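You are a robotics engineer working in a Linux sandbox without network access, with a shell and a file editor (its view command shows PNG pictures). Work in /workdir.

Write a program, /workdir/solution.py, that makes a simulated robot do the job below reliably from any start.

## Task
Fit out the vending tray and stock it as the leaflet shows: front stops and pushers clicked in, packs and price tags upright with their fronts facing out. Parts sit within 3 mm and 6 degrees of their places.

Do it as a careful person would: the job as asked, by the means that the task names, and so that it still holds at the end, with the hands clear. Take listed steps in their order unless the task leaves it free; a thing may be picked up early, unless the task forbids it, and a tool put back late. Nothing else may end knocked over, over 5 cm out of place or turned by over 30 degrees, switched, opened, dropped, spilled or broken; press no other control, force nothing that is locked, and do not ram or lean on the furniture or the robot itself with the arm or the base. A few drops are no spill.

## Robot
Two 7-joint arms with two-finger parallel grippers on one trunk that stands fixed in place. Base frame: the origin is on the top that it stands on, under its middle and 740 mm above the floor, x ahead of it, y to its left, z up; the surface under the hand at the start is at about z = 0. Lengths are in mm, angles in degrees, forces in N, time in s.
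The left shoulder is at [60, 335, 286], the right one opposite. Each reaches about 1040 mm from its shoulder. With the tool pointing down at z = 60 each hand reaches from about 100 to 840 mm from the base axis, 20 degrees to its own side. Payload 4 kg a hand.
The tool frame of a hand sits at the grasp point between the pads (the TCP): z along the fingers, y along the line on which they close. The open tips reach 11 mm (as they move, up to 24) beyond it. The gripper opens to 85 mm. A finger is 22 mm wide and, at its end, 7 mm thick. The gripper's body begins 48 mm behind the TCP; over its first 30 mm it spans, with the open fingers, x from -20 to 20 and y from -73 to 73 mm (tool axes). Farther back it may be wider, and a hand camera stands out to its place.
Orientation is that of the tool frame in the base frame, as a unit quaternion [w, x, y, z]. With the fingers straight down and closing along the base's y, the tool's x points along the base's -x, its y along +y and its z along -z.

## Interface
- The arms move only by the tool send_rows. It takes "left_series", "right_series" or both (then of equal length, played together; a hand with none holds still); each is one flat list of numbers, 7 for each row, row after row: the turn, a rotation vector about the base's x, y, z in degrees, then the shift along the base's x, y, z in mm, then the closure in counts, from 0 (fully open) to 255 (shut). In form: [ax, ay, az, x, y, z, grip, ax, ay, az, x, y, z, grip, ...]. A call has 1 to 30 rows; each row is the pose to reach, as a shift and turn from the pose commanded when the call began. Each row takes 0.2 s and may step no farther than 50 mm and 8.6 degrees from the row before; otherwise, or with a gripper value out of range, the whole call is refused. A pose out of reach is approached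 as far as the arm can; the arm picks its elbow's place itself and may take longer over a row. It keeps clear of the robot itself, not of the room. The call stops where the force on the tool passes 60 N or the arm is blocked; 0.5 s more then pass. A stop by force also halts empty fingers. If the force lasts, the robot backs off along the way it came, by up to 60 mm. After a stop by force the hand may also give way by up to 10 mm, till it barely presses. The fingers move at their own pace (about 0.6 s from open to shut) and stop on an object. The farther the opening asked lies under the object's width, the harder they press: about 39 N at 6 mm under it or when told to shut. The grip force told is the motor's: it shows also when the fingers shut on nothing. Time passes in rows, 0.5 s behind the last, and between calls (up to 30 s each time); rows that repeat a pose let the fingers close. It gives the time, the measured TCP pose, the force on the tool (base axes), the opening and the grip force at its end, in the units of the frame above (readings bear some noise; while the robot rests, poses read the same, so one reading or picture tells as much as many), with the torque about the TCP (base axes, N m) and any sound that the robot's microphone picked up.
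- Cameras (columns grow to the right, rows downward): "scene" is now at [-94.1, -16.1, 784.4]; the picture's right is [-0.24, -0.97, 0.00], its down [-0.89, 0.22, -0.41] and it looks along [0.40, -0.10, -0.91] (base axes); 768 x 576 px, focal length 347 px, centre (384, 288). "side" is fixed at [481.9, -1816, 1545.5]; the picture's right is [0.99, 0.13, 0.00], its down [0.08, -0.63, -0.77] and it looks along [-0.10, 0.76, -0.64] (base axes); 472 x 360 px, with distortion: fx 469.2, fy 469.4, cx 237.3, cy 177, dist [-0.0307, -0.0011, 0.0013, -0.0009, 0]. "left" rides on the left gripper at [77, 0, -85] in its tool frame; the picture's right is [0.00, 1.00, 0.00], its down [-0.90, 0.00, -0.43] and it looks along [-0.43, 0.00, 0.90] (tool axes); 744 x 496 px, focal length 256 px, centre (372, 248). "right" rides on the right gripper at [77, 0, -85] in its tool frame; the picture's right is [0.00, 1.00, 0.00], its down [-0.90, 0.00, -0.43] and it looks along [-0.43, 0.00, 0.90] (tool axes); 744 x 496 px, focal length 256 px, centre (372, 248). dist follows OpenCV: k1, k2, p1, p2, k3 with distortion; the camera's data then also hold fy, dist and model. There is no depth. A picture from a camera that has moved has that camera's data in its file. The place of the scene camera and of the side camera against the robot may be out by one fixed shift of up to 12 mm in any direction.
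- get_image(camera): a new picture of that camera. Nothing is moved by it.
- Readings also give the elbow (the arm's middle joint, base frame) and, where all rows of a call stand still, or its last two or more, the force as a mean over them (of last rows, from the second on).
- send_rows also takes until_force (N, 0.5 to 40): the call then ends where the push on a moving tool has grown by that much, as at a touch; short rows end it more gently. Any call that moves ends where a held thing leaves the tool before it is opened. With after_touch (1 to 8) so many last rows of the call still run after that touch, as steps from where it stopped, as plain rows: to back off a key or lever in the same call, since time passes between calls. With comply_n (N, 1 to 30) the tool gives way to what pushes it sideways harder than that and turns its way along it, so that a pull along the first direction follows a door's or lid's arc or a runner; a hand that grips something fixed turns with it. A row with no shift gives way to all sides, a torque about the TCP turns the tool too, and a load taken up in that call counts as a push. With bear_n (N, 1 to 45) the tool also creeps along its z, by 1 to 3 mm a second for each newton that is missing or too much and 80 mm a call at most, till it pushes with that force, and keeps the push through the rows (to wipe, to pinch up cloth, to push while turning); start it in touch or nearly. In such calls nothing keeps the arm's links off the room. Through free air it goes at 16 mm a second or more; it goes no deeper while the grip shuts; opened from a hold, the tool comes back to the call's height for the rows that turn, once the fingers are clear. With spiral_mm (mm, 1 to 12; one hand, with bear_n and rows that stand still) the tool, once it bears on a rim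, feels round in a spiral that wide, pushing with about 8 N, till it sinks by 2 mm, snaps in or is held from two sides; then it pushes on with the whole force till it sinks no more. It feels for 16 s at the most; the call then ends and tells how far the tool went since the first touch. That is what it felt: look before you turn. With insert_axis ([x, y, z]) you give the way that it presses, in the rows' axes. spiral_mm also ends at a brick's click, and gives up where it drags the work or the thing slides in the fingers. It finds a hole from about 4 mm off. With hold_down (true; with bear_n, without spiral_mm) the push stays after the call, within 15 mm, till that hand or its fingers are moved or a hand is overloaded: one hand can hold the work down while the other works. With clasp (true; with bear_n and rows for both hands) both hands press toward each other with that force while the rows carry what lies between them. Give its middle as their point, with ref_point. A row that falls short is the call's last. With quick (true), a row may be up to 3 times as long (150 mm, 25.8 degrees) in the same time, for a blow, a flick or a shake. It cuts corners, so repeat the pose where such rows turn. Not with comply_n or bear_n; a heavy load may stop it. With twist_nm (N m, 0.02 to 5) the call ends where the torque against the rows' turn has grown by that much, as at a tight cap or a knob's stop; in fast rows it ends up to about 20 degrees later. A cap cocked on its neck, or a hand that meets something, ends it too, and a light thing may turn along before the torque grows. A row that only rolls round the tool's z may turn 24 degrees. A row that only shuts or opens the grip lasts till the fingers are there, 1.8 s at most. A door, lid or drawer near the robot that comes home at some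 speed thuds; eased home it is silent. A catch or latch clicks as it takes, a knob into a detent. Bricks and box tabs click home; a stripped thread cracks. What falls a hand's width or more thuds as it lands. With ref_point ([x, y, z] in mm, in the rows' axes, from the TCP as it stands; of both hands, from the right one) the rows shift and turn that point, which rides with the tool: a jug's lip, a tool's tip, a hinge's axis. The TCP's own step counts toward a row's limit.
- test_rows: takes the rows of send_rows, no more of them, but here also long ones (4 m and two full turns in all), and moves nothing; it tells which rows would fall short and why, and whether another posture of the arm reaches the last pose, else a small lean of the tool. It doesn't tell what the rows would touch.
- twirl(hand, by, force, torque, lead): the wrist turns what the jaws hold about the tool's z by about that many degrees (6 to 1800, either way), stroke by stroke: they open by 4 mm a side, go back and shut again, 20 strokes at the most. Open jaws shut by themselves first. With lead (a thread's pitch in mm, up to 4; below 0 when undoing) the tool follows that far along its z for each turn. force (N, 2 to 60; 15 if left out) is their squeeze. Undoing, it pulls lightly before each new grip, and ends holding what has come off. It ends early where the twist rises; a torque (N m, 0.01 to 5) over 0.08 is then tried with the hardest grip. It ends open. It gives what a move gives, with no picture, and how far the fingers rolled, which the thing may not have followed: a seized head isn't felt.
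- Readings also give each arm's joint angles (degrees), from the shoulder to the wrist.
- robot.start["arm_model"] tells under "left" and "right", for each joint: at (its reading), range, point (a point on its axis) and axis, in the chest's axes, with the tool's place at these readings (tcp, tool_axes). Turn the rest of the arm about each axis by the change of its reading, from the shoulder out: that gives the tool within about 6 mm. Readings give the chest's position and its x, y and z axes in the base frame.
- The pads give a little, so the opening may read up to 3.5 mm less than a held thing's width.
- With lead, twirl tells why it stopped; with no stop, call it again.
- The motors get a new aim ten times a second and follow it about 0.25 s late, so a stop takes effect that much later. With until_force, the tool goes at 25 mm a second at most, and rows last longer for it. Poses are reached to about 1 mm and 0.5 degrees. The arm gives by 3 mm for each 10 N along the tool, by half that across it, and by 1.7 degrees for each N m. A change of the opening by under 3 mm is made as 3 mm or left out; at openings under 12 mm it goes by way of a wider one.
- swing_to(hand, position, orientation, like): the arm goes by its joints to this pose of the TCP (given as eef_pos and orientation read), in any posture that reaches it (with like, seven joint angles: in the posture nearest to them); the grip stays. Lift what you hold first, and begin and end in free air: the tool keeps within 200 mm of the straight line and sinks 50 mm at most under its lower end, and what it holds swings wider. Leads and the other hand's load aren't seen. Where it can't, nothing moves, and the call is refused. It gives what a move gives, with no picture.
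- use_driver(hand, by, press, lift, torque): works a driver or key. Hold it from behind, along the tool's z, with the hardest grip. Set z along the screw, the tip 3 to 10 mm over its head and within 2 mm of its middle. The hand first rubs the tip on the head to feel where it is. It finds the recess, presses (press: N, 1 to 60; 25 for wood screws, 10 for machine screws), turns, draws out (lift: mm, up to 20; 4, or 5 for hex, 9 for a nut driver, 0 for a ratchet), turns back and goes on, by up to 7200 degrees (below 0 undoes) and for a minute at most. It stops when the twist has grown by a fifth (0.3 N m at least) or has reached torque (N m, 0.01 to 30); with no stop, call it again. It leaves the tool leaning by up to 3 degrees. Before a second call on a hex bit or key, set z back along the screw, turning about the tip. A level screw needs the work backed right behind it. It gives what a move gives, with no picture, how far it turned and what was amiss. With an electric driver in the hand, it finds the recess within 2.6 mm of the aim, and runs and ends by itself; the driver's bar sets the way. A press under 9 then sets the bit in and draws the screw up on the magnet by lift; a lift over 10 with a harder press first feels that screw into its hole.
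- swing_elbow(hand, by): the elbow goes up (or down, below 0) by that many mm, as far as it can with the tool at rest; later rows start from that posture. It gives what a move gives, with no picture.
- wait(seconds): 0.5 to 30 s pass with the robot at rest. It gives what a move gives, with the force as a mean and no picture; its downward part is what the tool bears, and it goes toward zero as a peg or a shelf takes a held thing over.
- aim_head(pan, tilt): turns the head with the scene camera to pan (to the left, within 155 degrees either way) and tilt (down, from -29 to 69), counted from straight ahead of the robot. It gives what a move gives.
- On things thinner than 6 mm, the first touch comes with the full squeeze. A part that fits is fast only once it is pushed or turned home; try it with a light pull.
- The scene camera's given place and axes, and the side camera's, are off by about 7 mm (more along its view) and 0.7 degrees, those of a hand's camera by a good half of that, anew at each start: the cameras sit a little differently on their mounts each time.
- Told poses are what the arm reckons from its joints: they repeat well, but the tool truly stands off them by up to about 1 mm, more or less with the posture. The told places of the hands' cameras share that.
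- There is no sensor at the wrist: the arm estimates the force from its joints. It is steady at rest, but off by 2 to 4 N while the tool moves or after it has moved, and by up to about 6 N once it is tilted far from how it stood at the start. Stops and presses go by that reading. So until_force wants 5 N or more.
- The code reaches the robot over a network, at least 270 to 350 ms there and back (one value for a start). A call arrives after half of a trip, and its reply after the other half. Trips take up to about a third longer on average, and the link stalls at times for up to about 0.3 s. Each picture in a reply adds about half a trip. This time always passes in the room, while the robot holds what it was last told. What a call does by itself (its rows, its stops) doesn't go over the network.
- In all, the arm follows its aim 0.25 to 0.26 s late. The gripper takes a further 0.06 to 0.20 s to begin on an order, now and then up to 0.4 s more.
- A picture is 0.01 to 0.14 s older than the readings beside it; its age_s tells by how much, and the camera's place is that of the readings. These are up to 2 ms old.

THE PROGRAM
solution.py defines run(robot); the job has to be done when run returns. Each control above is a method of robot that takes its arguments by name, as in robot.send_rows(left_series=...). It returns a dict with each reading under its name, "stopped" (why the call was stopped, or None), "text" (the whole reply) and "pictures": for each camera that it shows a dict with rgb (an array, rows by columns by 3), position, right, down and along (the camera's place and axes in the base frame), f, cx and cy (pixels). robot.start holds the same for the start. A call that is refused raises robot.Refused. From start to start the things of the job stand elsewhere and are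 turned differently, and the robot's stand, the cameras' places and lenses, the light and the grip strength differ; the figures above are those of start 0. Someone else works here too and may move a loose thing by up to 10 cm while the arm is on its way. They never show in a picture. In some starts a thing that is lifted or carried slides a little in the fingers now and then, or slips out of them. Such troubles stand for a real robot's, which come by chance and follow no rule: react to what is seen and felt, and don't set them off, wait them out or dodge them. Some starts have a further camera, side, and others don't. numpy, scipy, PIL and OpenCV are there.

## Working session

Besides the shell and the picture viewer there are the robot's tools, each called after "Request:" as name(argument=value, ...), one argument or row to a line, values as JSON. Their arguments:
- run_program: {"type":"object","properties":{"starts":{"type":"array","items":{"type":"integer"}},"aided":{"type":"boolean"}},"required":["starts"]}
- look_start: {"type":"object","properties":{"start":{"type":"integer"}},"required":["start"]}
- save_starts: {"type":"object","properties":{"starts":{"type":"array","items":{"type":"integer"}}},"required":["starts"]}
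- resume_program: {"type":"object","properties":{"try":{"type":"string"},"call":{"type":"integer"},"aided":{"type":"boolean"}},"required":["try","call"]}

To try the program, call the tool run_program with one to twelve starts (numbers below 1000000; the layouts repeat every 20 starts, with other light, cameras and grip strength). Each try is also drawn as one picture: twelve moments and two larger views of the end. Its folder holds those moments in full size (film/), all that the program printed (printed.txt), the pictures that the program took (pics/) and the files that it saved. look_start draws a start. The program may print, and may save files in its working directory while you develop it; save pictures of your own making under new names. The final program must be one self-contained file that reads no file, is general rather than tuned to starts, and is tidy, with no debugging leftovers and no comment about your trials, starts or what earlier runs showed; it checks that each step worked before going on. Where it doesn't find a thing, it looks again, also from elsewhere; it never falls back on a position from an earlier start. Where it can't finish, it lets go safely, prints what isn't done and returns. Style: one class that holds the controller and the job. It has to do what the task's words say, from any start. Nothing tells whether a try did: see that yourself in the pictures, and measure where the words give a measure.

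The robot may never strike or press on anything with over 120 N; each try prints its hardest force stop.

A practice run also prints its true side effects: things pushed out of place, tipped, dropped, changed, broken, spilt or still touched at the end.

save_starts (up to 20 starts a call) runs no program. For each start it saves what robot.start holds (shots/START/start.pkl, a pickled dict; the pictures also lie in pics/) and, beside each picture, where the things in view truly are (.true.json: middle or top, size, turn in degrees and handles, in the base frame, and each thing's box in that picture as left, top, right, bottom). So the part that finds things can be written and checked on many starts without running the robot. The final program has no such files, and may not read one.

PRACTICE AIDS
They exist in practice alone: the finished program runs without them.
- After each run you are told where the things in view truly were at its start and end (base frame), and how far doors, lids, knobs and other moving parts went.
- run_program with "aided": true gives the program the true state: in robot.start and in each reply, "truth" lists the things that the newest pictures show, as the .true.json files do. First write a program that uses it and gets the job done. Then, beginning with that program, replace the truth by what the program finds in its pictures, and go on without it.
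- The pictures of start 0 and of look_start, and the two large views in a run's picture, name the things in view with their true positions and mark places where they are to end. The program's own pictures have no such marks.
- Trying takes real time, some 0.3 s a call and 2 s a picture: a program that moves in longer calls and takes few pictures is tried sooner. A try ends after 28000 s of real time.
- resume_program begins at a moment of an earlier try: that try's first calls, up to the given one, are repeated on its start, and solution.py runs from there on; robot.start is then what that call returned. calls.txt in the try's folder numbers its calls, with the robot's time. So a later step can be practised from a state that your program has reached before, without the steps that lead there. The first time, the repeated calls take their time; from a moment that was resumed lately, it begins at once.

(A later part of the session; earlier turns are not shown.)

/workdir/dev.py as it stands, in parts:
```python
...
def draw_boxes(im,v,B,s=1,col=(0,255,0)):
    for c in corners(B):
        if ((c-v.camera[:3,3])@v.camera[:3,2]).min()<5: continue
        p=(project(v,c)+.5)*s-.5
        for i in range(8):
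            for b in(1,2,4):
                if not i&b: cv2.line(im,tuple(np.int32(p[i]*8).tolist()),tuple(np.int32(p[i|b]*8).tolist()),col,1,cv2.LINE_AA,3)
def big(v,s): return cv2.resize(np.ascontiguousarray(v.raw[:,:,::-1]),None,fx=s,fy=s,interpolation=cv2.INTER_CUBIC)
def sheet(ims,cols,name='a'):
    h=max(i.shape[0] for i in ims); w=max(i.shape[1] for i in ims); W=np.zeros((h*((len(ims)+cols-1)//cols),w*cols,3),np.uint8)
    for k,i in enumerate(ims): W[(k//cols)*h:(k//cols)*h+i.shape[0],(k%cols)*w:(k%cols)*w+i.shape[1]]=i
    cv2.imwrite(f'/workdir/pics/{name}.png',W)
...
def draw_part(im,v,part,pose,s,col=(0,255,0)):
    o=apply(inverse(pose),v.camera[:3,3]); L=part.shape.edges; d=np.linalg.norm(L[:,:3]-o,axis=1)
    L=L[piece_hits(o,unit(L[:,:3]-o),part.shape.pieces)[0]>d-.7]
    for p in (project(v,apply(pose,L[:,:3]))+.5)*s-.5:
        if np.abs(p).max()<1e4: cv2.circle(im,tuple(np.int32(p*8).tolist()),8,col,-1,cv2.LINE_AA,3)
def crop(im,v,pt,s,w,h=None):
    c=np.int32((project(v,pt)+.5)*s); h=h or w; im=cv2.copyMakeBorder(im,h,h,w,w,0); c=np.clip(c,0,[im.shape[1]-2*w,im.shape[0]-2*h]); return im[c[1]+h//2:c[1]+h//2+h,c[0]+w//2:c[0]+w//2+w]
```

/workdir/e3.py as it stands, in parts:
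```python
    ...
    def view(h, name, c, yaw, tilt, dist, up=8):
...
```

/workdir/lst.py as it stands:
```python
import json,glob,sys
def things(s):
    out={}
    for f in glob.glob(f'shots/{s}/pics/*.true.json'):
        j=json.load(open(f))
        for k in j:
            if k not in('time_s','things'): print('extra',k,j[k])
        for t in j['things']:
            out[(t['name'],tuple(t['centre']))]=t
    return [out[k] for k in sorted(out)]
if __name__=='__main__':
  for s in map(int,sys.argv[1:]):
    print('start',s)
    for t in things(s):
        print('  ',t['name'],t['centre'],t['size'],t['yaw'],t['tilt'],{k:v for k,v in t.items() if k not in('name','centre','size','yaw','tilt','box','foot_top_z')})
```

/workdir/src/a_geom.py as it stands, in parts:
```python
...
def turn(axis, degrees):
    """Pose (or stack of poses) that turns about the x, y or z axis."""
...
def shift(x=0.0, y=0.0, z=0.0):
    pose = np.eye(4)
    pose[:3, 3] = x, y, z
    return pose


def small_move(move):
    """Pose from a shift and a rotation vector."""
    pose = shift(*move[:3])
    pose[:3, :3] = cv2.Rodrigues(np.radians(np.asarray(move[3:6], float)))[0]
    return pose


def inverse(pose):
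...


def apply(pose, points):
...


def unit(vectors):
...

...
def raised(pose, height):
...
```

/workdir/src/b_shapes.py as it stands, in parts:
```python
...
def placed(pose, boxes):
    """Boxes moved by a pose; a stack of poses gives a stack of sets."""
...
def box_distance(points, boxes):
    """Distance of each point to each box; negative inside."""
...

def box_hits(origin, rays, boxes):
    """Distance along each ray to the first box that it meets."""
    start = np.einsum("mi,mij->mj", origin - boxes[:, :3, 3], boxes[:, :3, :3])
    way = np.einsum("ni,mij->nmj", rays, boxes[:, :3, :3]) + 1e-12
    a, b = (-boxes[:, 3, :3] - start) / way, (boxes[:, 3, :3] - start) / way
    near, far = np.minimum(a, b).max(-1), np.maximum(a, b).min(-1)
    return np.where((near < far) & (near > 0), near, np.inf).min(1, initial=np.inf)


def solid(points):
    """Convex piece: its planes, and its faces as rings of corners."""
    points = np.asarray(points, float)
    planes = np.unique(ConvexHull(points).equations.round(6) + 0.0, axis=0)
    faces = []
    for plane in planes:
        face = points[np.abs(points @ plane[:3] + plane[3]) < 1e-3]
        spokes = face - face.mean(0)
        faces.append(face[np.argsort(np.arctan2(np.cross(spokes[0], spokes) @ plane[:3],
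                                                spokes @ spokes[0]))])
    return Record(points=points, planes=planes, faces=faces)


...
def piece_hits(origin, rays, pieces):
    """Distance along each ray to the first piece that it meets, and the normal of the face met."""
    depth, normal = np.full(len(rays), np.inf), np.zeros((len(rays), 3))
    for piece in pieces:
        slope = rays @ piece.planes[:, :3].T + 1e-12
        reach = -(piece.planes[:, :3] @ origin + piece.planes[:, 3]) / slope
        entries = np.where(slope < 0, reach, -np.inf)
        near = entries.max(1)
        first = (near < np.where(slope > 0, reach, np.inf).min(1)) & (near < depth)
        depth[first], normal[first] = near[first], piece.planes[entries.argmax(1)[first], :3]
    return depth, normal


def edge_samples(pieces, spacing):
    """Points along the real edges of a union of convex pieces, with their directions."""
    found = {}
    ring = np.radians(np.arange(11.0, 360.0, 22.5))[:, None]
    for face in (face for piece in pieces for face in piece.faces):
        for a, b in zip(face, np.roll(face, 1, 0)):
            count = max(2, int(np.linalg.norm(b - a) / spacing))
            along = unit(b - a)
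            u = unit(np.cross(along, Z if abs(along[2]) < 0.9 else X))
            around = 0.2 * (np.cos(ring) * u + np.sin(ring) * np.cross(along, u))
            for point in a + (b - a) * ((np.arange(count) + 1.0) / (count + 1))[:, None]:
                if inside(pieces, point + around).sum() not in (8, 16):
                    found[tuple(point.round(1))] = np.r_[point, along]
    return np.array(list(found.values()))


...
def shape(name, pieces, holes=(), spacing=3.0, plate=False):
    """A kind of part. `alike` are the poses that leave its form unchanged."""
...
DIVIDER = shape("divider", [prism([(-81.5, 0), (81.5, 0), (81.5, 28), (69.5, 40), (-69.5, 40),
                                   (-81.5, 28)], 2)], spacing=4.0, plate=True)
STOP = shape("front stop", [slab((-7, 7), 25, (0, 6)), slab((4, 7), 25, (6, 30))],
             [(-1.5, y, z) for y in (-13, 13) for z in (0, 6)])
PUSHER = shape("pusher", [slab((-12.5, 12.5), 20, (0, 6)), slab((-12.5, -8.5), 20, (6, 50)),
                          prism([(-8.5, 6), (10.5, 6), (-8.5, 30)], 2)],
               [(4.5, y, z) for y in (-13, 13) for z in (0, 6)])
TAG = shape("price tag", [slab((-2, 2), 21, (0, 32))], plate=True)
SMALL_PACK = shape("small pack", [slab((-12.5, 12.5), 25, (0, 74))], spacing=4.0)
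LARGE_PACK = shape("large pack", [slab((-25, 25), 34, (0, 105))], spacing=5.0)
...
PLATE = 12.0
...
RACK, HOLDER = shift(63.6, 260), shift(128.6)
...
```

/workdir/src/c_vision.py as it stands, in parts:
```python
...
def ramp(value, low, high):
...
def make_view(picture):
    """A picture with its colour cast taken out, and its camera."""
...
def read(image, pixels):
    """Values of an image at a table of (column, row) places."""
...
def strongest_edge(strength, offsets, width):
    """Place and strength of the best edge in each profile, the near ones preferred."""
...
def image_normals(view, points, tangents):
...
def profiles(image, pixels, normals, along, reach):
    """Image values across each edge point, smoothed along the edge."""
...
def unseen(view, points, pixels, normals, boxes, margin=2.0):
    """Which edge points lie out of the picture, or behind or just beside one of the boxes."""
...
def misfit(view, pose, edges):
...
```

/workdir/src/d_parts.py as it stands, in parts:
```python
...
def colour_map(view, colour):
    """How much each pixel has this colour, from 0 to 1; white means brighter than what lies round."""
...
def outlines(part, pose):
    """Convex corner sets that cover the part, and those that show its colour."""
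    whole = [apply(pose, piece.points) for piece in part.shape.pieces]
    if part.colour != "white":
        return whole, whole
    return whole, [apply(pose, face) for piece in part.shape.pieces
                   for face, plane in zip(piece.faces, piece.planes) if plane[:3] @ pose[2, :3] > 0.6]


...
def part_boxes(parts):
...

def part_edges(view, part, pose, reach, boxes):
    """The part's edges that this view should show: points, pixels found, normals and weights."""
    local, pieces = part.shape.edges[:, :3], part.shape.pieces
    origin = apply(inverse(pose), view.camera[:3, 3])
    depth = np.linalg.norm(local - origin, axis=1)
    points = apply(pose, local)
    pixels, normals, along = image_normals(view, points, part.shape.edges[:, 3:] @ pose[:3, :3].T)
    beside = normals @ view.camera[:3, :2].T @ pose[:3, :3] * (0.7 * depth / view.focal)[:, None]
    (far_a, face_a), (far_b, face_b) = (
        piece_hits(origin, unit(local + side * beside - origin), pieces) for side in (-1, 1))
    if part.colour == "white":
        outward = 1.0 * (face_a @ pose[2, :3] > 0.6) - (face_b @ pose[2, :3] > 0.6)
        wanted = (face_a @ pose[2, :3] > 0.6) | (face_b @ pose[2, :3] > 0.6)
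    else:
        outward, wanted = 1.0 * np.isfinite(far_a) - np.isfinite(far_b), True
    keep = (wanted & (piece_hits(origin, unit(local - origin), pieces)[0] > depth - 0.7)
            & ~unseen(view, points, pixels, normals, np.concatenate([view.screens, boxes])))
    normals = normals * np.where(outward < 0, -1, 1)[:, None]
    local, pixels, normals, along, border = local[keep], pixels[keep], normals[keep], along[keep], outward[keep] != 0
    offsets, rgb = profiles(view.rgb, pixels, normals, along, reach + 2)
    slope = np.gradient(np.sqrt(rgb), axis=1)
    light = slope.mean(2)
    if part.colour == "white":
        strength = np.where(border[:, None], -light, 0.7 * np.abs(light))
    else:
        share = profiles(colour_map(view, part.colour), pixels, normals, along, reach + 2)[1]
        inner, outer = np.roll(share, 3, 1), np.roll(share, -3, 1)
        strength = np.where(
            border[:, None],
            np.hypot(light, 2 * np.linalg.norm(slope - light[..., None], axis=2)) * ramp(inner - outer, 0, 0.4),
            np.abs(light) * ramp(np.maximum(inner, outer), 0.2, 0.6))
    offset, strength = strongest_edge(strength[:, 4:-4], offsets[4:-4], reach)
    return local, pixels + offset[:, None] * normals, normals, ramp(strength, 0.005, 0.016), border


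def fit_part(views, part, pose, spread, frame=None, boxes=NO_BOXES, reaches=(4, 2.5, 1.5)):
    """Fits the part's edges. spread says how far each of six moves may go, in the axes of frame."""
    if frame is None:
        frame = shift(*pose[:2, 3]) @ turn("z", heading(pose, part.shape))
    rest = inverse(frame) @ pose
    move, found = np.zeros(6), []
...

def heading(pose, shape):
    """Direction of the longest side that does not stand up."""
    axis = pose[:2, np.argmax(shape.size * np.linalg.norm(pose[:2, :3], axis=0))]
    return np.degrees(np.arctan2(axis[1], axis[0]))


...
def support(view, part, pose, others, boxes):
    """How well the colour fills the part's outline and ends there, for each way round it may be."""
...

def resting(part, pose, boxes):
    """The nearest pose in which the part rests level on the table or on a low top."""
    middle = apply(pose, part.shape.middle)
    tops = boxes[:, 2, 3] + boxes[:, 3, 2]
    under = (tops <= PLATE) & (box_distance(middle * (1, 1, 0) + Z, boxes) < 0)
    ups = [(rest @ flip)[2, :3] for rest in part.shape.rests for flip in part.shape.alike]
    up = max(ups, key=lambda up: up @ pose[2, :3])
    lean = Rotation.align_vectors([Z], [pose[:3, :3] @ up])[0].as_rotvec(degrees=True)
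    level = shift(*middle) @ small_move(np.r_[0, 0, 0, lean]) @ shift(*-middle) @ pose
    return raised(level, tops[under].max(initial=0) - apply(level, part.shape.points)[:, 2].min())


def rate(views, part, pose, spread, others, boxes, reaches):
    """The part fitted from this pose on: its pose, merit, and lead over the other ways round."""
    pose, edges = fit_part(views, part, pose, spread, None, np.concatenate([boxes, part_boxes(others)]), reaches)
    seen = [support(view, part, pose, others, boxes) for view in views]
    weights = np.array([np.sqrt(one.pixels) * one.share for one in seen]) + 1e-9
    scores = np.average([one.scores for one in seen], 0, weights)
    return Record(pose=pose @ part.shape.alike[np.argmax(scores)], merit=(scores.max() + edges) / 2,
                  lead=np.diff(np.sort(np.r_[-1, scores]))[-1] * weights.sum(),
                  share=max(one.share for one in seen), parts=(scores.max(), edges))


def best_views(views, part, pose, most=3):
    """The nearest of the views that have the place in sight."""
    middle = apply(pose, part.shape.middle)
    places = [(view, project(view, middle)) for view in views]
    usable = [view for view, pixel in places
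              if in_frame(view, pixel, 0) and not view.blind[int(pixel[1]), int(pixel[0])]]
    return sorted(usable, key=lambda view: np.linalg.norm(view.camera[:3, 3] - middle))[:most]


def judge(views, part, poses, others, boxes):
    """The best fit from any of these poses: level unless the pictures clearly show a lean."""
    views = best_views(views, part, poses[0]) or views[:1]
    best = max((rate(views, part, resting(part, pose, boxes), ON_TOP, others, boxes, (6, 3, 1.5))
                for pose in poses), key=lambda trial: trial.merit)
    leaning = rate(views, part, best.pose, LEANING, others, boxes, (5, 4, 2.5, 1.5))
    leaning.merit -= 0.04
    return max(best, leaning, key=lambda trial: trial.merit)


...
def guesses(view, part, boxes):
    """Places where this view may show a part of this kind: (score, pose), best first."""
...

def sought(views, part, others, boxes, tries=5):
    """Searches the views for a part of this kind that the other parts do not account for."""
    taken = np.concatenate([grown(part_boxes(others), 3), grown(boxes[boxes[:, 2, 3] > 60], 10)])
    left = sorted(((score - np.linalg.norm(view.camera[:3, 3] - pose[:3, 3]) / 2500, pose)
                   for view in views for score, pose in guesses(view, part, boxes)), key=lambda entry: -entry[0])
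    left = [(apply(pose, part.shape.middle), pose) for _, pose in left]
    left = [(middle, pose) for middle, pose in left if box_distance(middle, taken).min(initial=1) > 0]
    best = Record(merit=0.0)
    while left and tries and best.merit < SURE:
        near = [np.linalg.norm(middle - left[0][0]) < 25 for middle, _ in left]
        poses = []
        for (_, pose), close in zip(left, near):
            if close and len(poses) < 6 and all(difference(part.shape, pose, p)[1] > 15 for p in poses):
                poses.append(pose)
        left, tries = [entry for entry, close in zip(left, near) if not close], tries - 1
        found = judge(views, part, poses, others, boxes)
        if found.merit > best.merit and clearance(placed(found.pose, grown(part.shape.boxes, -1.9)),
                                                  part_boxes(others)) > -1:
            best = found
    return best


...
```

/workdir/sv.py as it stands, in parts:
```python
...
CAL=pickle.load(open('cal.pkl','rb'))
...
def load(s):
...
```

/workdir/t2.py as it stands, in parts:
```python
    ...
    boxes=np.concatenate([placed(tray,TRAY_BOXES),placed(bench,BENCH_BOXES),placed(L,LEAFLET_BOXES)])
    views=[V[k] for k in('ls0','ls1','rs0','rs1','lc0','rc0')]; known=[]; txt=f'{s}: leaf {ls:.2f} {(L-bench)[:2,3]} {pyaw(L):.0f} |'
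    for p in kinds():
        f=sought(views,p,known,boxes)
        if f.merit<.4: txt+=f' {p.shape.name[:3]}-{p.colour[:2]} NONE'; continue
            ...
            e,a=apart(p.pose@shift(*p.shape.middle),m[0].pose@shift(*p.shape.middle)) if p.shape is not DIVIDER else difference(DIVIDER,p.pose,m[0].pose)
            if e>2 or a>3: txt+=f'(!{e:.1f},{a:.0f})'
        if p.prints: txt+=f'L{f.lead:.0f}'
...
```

```bash
cd /workdir && python3 - <<'E'
s=open('src/b_shapes.py').read()
a=s.index('def box_hits('); b=s.index('def solid(')
s=s[:a]+'''def box_hits(origin, rays, boxes):
    """Distance along each ray to the first box that it meets."""
    middles = boxes[:, :3, 3] - origin
    miss = np.sum(middles ** 2, 1) - np.maximum(rays @ middles.T, 0) ** 2
    depth = np.full(len(rays), np.inf)
    for box in boxes[np.any(miss < np.sum(boxes[:, 3, :3] ** 2, 1), 0)]:
        start, way = (origin - box[:3, 3]) @ box[:3, :3], box[:3, :3].T @ rays.T + 1e-12
        a, b = (-box[3, :3] - start)[:, None] / way, (box[3, :3] - start)[:, None] / way
        near, far = np.minimum(a, b).max(0), np.maximum(a, b).min(0)
        depth = np.where((near < far) & (near > 0), np.minimum(near, depth), depth)
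    return depth


'''+s[b:]
s=s.replace('''        slope = rays @ piece.planes[:, :3].T + 1e-12
        reach = -(piece.planes[:, :3] @ origin + piece.planes[:, 3]) / slope
        entries = np.where(slope < 0, reach, -np.inf)
        near = entries.max(1)
        first = (near < np.where(slope > 0, reach, np.inf).min(1)) & (near < depth)
        depth[first], normal[first] = near[first], piece.planes[entries.argmax(1)[first], :3]''','''        slope = piece.planes[:, :3] @ rays.T + 1e-12
        reach = -(piece.planes[:, :3] @ origin + piece.planes[:, 3])[:, None] / slope
        entries = np.where(slope < 0, reach, -np.inf)
        near = entries.max(0)
        first = (near < np.where(slope > 0, reach, np.inf).min(0)) & (near < depth) & (near > 0)
        depth[first], normal[first] = near[first], piece.planes[entries[:, first].argmax(0), :3]''')
open('src/b_shapes.py','w').write(s)
E
cat > v1.py <<'E'
from sv import *
ims=[]
s=0; d,tray,V,tr=load(s); F=pickle.load(open(f'/tmp/found{s}.pkl','rb')); SH={x.name:x for x in(DIVIDER,STOP,PUSHER,TAG,SMALL_PACK,LARGE_PACK)}
print(CAL[s][2], tray)
for n,c in [('rs0',(390,-350,20)),('rs1',(230,-340,20)),('ls0',(330,200,20)),('ls1',(300,220,20))]:
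    v=V[n]; im=big(v,3)
    for t in tr:
        if t.tilt<3: draw_part(im,v,t,t.pose,3,(0,255,255))
    for a,b,P in F[:-1]: draw_part(im,v,Record(shape=SH[a]),P,3,(0,255,0))
    ims.append(crop(im,v,np.array(c),3,750,560))
sheet(ims,2)
E
python3 v1.py
```

```text
{'left': array([[ 1.  ,  0.01,  0.01, -3.45],
       [-0.01,  1.  ,  0.  ,  1.39],
       [-0.01, -0.  ,  1.  ,  3.63],
       [ 0.  ,  0.  ,  0.  ,  1.  ]]), 'right': array([[ 1.  ,  0.01,  0.01, -0.05],
       [-0.01,  1.  ,  0.  ,  3.85],
       [-0.01, -0.  ,  1.  ,  1.67],
       [ 0.  ,  0.  ,  0.  ,  1.  ]])} [[  1.    -0.01   0.   284.27]
 [  0.01   1.     0.   -99.39]
 [  0.     0.     1.     0.  ]
 [  0.     0.     0.     1.  ]]
```

View /workdir/pics/a.png

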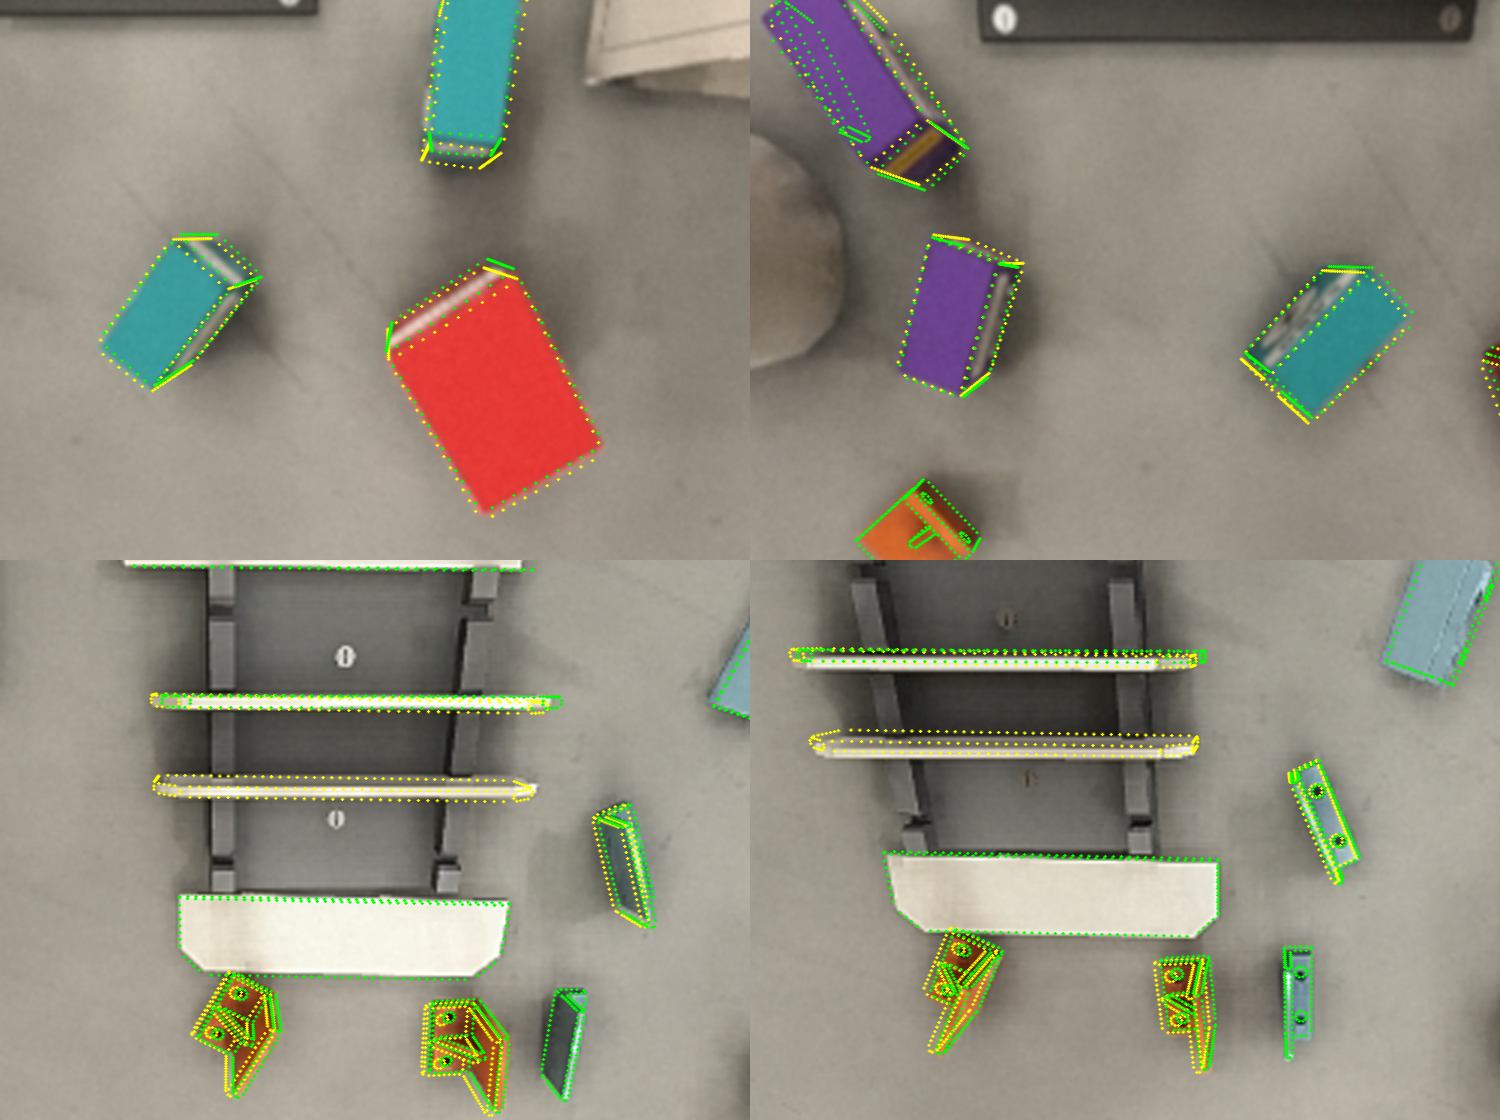

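```bash
cd /workdir && python3 - <<'E'
s=open('src/d_parts.py').read()
a=s.index('def part_edges('); b=s.index('def heading(')
s=s[:a]+'''def part_edges(view, part, pose, reach, boxes):
    """The part's edges that this view should show: points, pixels found, normals, and how clear."""
    local, pieces = part.shape.edges[:, :3], part.shape.pieces
    origin = apply(inverse(pose), view.camera[:3, 3])
    depth = np.linalg.norm(local - origin, axis=1)
    points, tangents = apply(pose, local), part.shape.edges[:, 3:] @ pose[:3, :3].T
    pixels, normals, along = image_normals(view, points, tangents)
    beside = normals @ view.camera[:3, :2].T @ pose[:3, :3] * (0.7 * depth / view.focal)[:, None]
    rays = unit(np.concatenate([local - beside, local + beside, local]) - origin)
    far, faces = (np.array(np.split(values, 3)) for values in piece_hits(origin, rays, pieces))
    ups = np.where(np.isfinite(far[:2]), faces[:2] @ pose[2, :3], -2.0)
    keep = far[2] > depth - 0.7
    if part.colour == "white":
        keep &= ups.max(0) > 0.6
    keep[keep] = ~unseen(view, points[keep], pixels[keep], normals[keep], np.concatenate([view.screens, boxes]))
    normals = normals * np.where(ups[0] < ups[1], -1, 1)[:, None]
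    broadside = np.linalg.norm(np.cross(tangents, unit(points - view.camera[:3, 3])), axis=1)[keep]
    pixels, normals, along, ups = pixels[keep], normals[keep], along[keep], ups[:, keep, None]
    offsets, rgb = profiles(view.rgb, pixels, normals, along, reach + 2)
    slope = np.gradient(np.sqrt(rgb), axis=1)
    light = slope.mean(2)
    if part.colour == "white":
        strength = np.where((ups.max(0) > 0.8) & (ups.min(0) < 0.6), -light, np.abs(light))
    else:
        share = profiles(colour_map(view, part.colour), pixels, normals, along, reach + 2)[1]
        inner, outer = np.roll(share, 3, 1), np.roll(share, -3, 1)
        tint = np.linalg.norm(slope - light[..., None], axis=2)
        crease = np.abs(np.gradient(np.sqrt(np.ptp(rgb, axis=2)), axis=1)) * ramp(np.minimum(inner, outer), 0, 0.5)
        strength = np.where(ups.min(0) < -1, np.hypot(light, 2 * tint) * ramp(inner - outer, 0, 0.4),
                            crease if part.prints else np.abs(light) * ramp(np.maximum(inner, outer), 0.2, 0.6))
    offset, strength = strongest_edge(strength[:, 4:-4], offsets[4:-4], reach)
    worth = broadside * np.where((ups.min(0)[:, 0] < -1) | (ups.max(0)[:, 0] > 0.8), 1.0, 0.5)
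    return local[keep], pixels + offset[:, None] * normals, normals, ramp(strength, 0.005, 0.016), worth


def fit_part(views, part, pose, spread, frame, boxes, reaches):
    """Fits the part's edges; spread says how far each of six moves may go, in the axes of frame.

    Each view may be a little off against the others. Gives the pose, the pose as each view has it,
    and the share of the edges that were met.
    """
    rest = inverse(frame) @ pose
    slack = [0.004 * np.linalg.norm(view.camera[:3, 3] - pose[:3, 3]) * (len(views) > 1) + 1e-3 for view in views]
    stiffness = 4 / np.r_[spread, np.repeat(slack, 2)] ** 2
    move = np.zeros(len(stiffness))

    def poses(m):
        common = frame @ small_move(m) @ rest
        return [shift(*view.camera[:3, :2] @ own) @ common for view, own in zip(views, m[6:].reshape(-1, 2))]

    def errors(m):
        return np.concatenate([misfit(*entry) for entry in zip(views, poses(m), found)])

    for reach in reaches:
        found = [part_edges(view, part, own, reach, boxes) for view, own in zip(views, poses(move))]
        clear, worth = (np.concatenate([edges[k] for edges in found]) for k in (3, 4))
        error = errors(move)
        slopes = np.stack([errors(move + step) - error for step in 0.01 * np.eye(len(move))], 1) / 0.01
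        for _ in range(4):
            weighed = slopes.T * clear * worth / (1 + (error / (0.3 * reach)) ** 2)
            step = np.linalg.solve(weighed @ slopes + np.diag(stiffness), weighed @ error + stiffness * move)
            move, error = move - step, error - slopes @ step
    met = np.sum(worth * clear * np.exp(-0.5 * (error / 0.8) ** 2)) / (worth.sum() + 4)
    return frame @ small_move(move) @ rest, poses(move), met


'''+s[b:]
s=s.replace("if plane[:3] @ pose[2, :3] > 0.6]","if plane[:3] @ pose[2, :3] > 0.8]")
a=s.index('def resting('); b=s.index('def best_views(')
s=s[:a]+'''def resting(part, pose, boxes):
    """The nearest pose in which the part rests level on the table or on a low top."""
    middle = apply(pose, part.shape.middle)
    tops = boxes[:, 2, 3] + boxes[:, 3, 2]
    under = (tops <= PLATE) & (box_distance(middle * (1, 1, 0) + Z, boxes) < 0)
    ups = [(rest @ flip)[2, :3] for rest in part.shape.rests for flip in part.shape.alike]
    up = max(ups, key=lambda up: up @ pose[2, :3])
    lean = Rotation.align_vectors([Z], [pose[:3, :3] @ up])[0].as_rotvec(degrees=True)
    level = shift(*middle) @ small_move(np.r_[0, 0, 0, lean]) @ shift(*-middle) @ pose
    return raised(level, tops[under].max(initial=0) - apply(level, part.shape.points)[:, 2].min())


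def rate(views, part, pose, spread, others, boxes, reaches, frame=None):
    """The part fitted from this pose on: its pose, merit, and lead over the other ways round."""
    if frame is None:
        frame = shift(*pose[:2, 3]) @ turn("z", heading(pose, part.shape))
    pose, own, edges = fit_part(views, part, pose, spread, frame,
                                np.concatenate([boxes, part_boxes(others)]), reaches)
    seen = [support(view, part, there, others, boxes) for view, there in zip(views, own)]
    weights = np.array([np.sqrt(one.pixels) * one.share for one in seen]) + 1e-9
    scores, share = np.average([one.scores for one in seen], 0, weights), max(one.share for one in seen)
    return Record(pose=pose @ part.shape.alike[np.argmax(scores)], share=share,
                  merit=(scores.max() + edges) / 2 * ramp(share, -0.1, 0.25),
                  lead=np.diff(np.sort(np.r_[-1, scores]))[-1] * weights.sum(), parts=(scores.max(), edges))


'''+s[b:]
s=s.replace('def sought(views, part, others, boxes, tries=5):','def sought(views, part, others, boxes, hints=(), tries=5):')
s=s.replace("left = [(apply(pose, part.shape.middle), pose) for _, pose in left]","left = [(apply(pose, part.shape.middle), pose) for pose in [*hints, *(pose for _, pose in left)]]")
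s=s.replace("    best = Record(merit=0.0)\n","    best, tries = Record(merit=0.0), tries + len(hints)\n")
s=s.replace("near = [np.linalg.norm(middle - left[0][0]) < 25 for middle, _ in left]","near = [np.linalg.norm(middle - left[0][0]) < 15 for middle, _ in left]")
s=s.replace("key=lambda trial: trial.merit)\n    leaning =","key=lambda trial: trial.merit)\n    if best.merit < 0.3:\n        return best\n    leaning =")
open('src/d_parts.py','w').write(s)
s=open('src/b_shapes.py').read()
s=s.replace("count = max(2, int(np.linalg.norm(b - a) / spacing))","count = max(3, int(np.linalg.norm(b - a) / spacing))")
open('src/b_shapes.py','w').write(s)
s=open('t2.py').read()
s=s.replace("f=sought(views,p,known,boxes)","f=sought(views,p,known,boxes,[bench@HOLDER@shift(0,y,4) for y in(-75,0,75)] if p.shape is TAG else [])")
s=s.replace("views=[V[k] for k in('ls0','ls1','rs0','rs1','lc0','rc0')]","views=[V[k] for k in('ls0','ls1','rs0','rs1','lc0','rc0')]+[sv]")
s=s.replace("if e>2 or a>3","if e>3.5 or a>4")
open('t2.py','w').write(s)
E
export OMP_NUM_THREADS=1; (timeout 550 python3 t2.py 0 1 2 3 7 8 10 > /tmp/a.txt 2>&1 &  timeout 550 python3 t2.py 12 13 14 15 17 18 19 > /tmp/b.txt 2>&1; wait); cat /tmp/a.txt /tmp/b.txt | cut -d'|' -f2
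```

```text
 lr 0.78L4 sp 0.68L9 sp 0.63L3 st 0.63(!4.0,3)L16 st 0.56L14 po 0.81(!4.2,3) po 0.80(!3.9,1) po 0.57[125,-464,t90] fb 0.94(t115/116) fb 0.92 fb 0.87[216,306,t0] pp 0.54L4 pr 0.63L4 pt 0.45L7 dw 0.88(t92/90) dw 0.87(t90/90) dw 0.83(!4.1,1) div-wh NONE 25s
 lr 0.77(!3.6,2)L15 sp 0.69(!4.6,3)L5 sp 0.69(!2.1,178)L0 st 0.64L23 st 0.62L7 po 0.86[377,-328,t90] po 0.81 po 0.68 fb 0.86 fb 0.92 fb 0.88[296,405,t0] pp 0.62L5 pr 0.62L3 pt 0.49L9 dw 0.85 dw 0.82 dw 0.92 dw 0.78 22s
 lr 0.65L4 sp 0.75L4 sp 0.73L2 st 0.61L16 st 0.60L0 po 0.85 po 0.81 po 0.61[151,-510,t90] fb 0.93 fb 0.90[215,276,t0] fb 0.94(t115/116) pp 0.67L6 pr 0.68L5 pt 0.56L9 dw 0.90(t85/84) dw 0.88 dw 0.85 dw 0.79 23s
 lr 0.82(!3.5,1)L8 sp 0.81L12 sp 0.64L1 st 0.62L19 st 0.57L2 po 0.78 po 0.77 po 0.65[142,-498,t0] fb 0.93[118,232,t115] fb 0.91(t115/116) fb 0.81 pp 0.64L5 pr 0.64L3 pt 0.50L9 dw 0.80 dw 0.88 dw 0.87 dw 0.84 24s
 lr 0.77(!3.9,1)L6 sp 0.69L4 sp 0.72L5 st 0.64L15 st 0.61L6 po 0.81 po 0.85[201,-409,t0] pus-or NONE fb 0.92(t115/116) fb 0.87[167,279,t0] fb 0.87 pp 0.63L6 pr 0.64L3 pt 0.54L9 dw 0.90(t90/90) dw 0.84 dw 0.79 div-wh NONE 24s
 lr 0.77L6 sp 0.67L3 sp 0.71L2 st 0.59L3 st 0.52L6 po 0.82[209,-297,t90] po 0.78 po 0.80 fb 0.89 fb 0.91 fb 0.88[272,344,t0] pp 0.50L3 pr 0.63L4 pt 0.43L5 dw 0.91(t90/90) dw 0.83 dw 0.79 dw 0.75 22s
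 lr 0.78L14 sp 0.75L3 sp 0.74(!3.5,9)L0 st 0.66(!1.6,178)L1 st 0.65L5 po 0.86 po 0.80 po 0.84[327,-450,t0] fb 0.74(t107/107) fb 0.71[309,329,t0] fb 0.93 pp 0.64L6 pr 0.67L5 pt 0.51L10 dw 0.84 dw 0.83 dw 0.83 dw 0.85 20s
 lr 0.75L8 sp 0.71(!0.7,4)L5 sp 0.71L6 st 0.69L11 st 0.67L4 po 0.82 po 0.86 po 0.60[152,-450,t90] fb 0.88 fb 0.91 fb 0.97[288,387,t115] pp 0.63L5 pr 0.69L4 pt 0.52L8 dw 0.90 dw 0.93 dw 0.87 dw 0.89 22s
 lr 0.84L16 sp 0.79L5 sp 0.74L4 st 0.72L16 st 0.73L31 po 0.88[295,-474,t90] po 0.78 po 0.80 fb 0.84 fb 0.86 fb 0.86[159,216,t0] pp 0.70L6 pr 0.63L2 pt 0.50L8 dw 0.88 dw 0.90 dw 0.75 dw 0.72 20s
 lr 0.75L9 sp 0.72L3 sp 0.71L6 st 0.63L26 st 0.59L1 po 0.85 po 0.83 po 0.65[168,-419,t0] fb 0.88(t115/116) fb 0.84[69,230,t115] fb 0.81 pp 0.63L6 pr 0.66L4 pt 0.52L11 dw 0.84 dw 0.79(!7.6,4) dw 0.87 dw 0.82 23s
 lr 0.78(!4.4,1)L13 sp 0.68L4 sp 0.72L4 st 0.66L16 st 0.68L2 po 0.78[290,-457,t0] po 0.87 po 0.85 fb 0.92 fb 0.89[260,236,t0] fb 0.46[160,182,t90] pp 0.43L6 pr 0.69L5 pt 0.50L9 dw 0.86 dw 0.87 dw 0.86 dw 0.88 20s
 lr 0.80(!4.5,2)L13 sp 0.71L1 sp 0.67L6 st 0.65L1 st 0.59(!1.3,179)L1 po 0.79 po 0.77[248,-412,t0] po 0.85 fb 0.89[157,329,t0] fb 0.88 fb 0.96(t115/116) pp 0.60L4 pr 0.70L5 pt 0.55L7 dw 0.91(t85/83) dw 0.87 dw 0.85 dw 0.86 20s
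 lr 0.81L9 sp 0.74L9 sp 0.72L6 st 0.69L15 st 0.66L18 po 0.86[199,-372,t90] po 0.80 po 0.82 fb 0.92(t115/116) fb 0.90[212,353,t0] fb 0.91 pp 0.51L6 pr 0.69L6 pt 0.53L11 dw 0.91(t88/88) dw 0.91 dw 0.89 dw 0.87 21s
 lr 0.77L3 sp 0.75L6 sp 0.73L8 st 0.68L25 st 0.61(!2.7,179)L1 po 0.87[381,-373,t0] po 0.84 po 0.84 fb 0.86[292,324,t0] fb 0.80 fb 0.74[135,52,t90] pp 0.63L6 pr 0.68L5 pt 0.54L10 dw 0.80 dw 0.76(t90/90) dw 0.76 dw 0.41[322,-165,t89] 21s
```

```bash
cd /workdir && cat > v1.py <<'E'
from sv import *
SH={x.name:x for x in(DIVIDER,STOP,PUSHER,TAG,SMALL_PACK,LARGE_PACK)}
ims=[]
for s,sh,col,c in [(0,DIVIDER,'white',(348,177,20)),(7,DIVIDER,'white',(398,177,20)),(19,DIVIDER,'white',(398,227,20)),(7,PUSHER,'orange',(572,175,20)),(19,STOP,'blue',(151,60,5)),(15,STOP,'blue',(143,-35,5))]:
    d,tray,V,tr=load(s); F=pickle.load(open(f'/tmp/found{s}.pkl','rb')); bench=shift(*tray[:2,3])
    boxes=np.concatenate([placed(tray,TRAY_BOXES),placed(bench,BENCH_BOXES),placed(F[-1],LEAFLET_BOXES)])
    p=Record(shape=sh,colour=col,prints=())
    print(s,[apply(P,sh.middle).round().tolist() for a,b,P in F[:-1] if a==sh.name])
    for n in('ls0','ls1'):
        g=guesses(V[n],p,boxes); print(' ',n,len(g),[(round(sc,2),*apply(P,sh.middle).astype(int).tolist()) for sc,P in g if np.linalg.norm(apply(P,sh.middle)-c)<40][:4])
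    v=V['ls0' if c[0]>300 else 'ls1']
    if s==15: v=make_view(d['start']['pictures']['scene']); v.raw=d['start']['pictures']['scene']['rgb']
    im=big(v,2); draw_boxes(im,v,boxes[-2:],2)
    for a,b,P in F[:-1]: draw_part(im,v,Record(shape=SH[a]),P,2,(0,255,0))
    ims.append(crop(im,v,np.array(c),2,500,360))
sheet(ims,3)
E
python3 v1.py
```

```text
0 [[357.0, 74.0, 7.0], [339.0, 253.0, 2.0], [344.0, 144.0, 24.0]]
  ls0 30 [(0.65, 341, 141, 20)]
  ls1 29 [(0.58, 349, 144, 20)]
7 [[412.0, 249.0, 2.0], [399.0, 109.0, 24.0], [399.0, 143.0, 24.0]]
  ls0 28 [(0.73, 396, 143, 20)]
  ls1 18 [(0.63, 400, 141, 20), (0.45, 400, 175, 20), (0.44, 425, 176, 20)]
19 [[397.0, 132.0, 20.0], [461.0, 299.0, 2.0], [396.0, 193.0, 24.0], [322.0, -165.0, 10.0]]
  ls0 24 [(0.49, 396, 193, 20)]
  ls1 12 [(0.46, 386, 194, 20)]
7 [[240.0, 321.0, 25.0], [201.0, -409.0, 25.0]]
  ls0 30 []
  ls1 30 []
19 [[292.0, 324.0, 15.0], [162.0, 204.0, 15.0], [135.0, 52.0, 25.0]]
  ls0 30 []
  ls1 30 []
15 [[154.0, 197.0, 15.0], [260.0, 236.0, 15.0], [160.0, 182.0, 25.0]]
  ls0 30 []
  ls1 30 []
```

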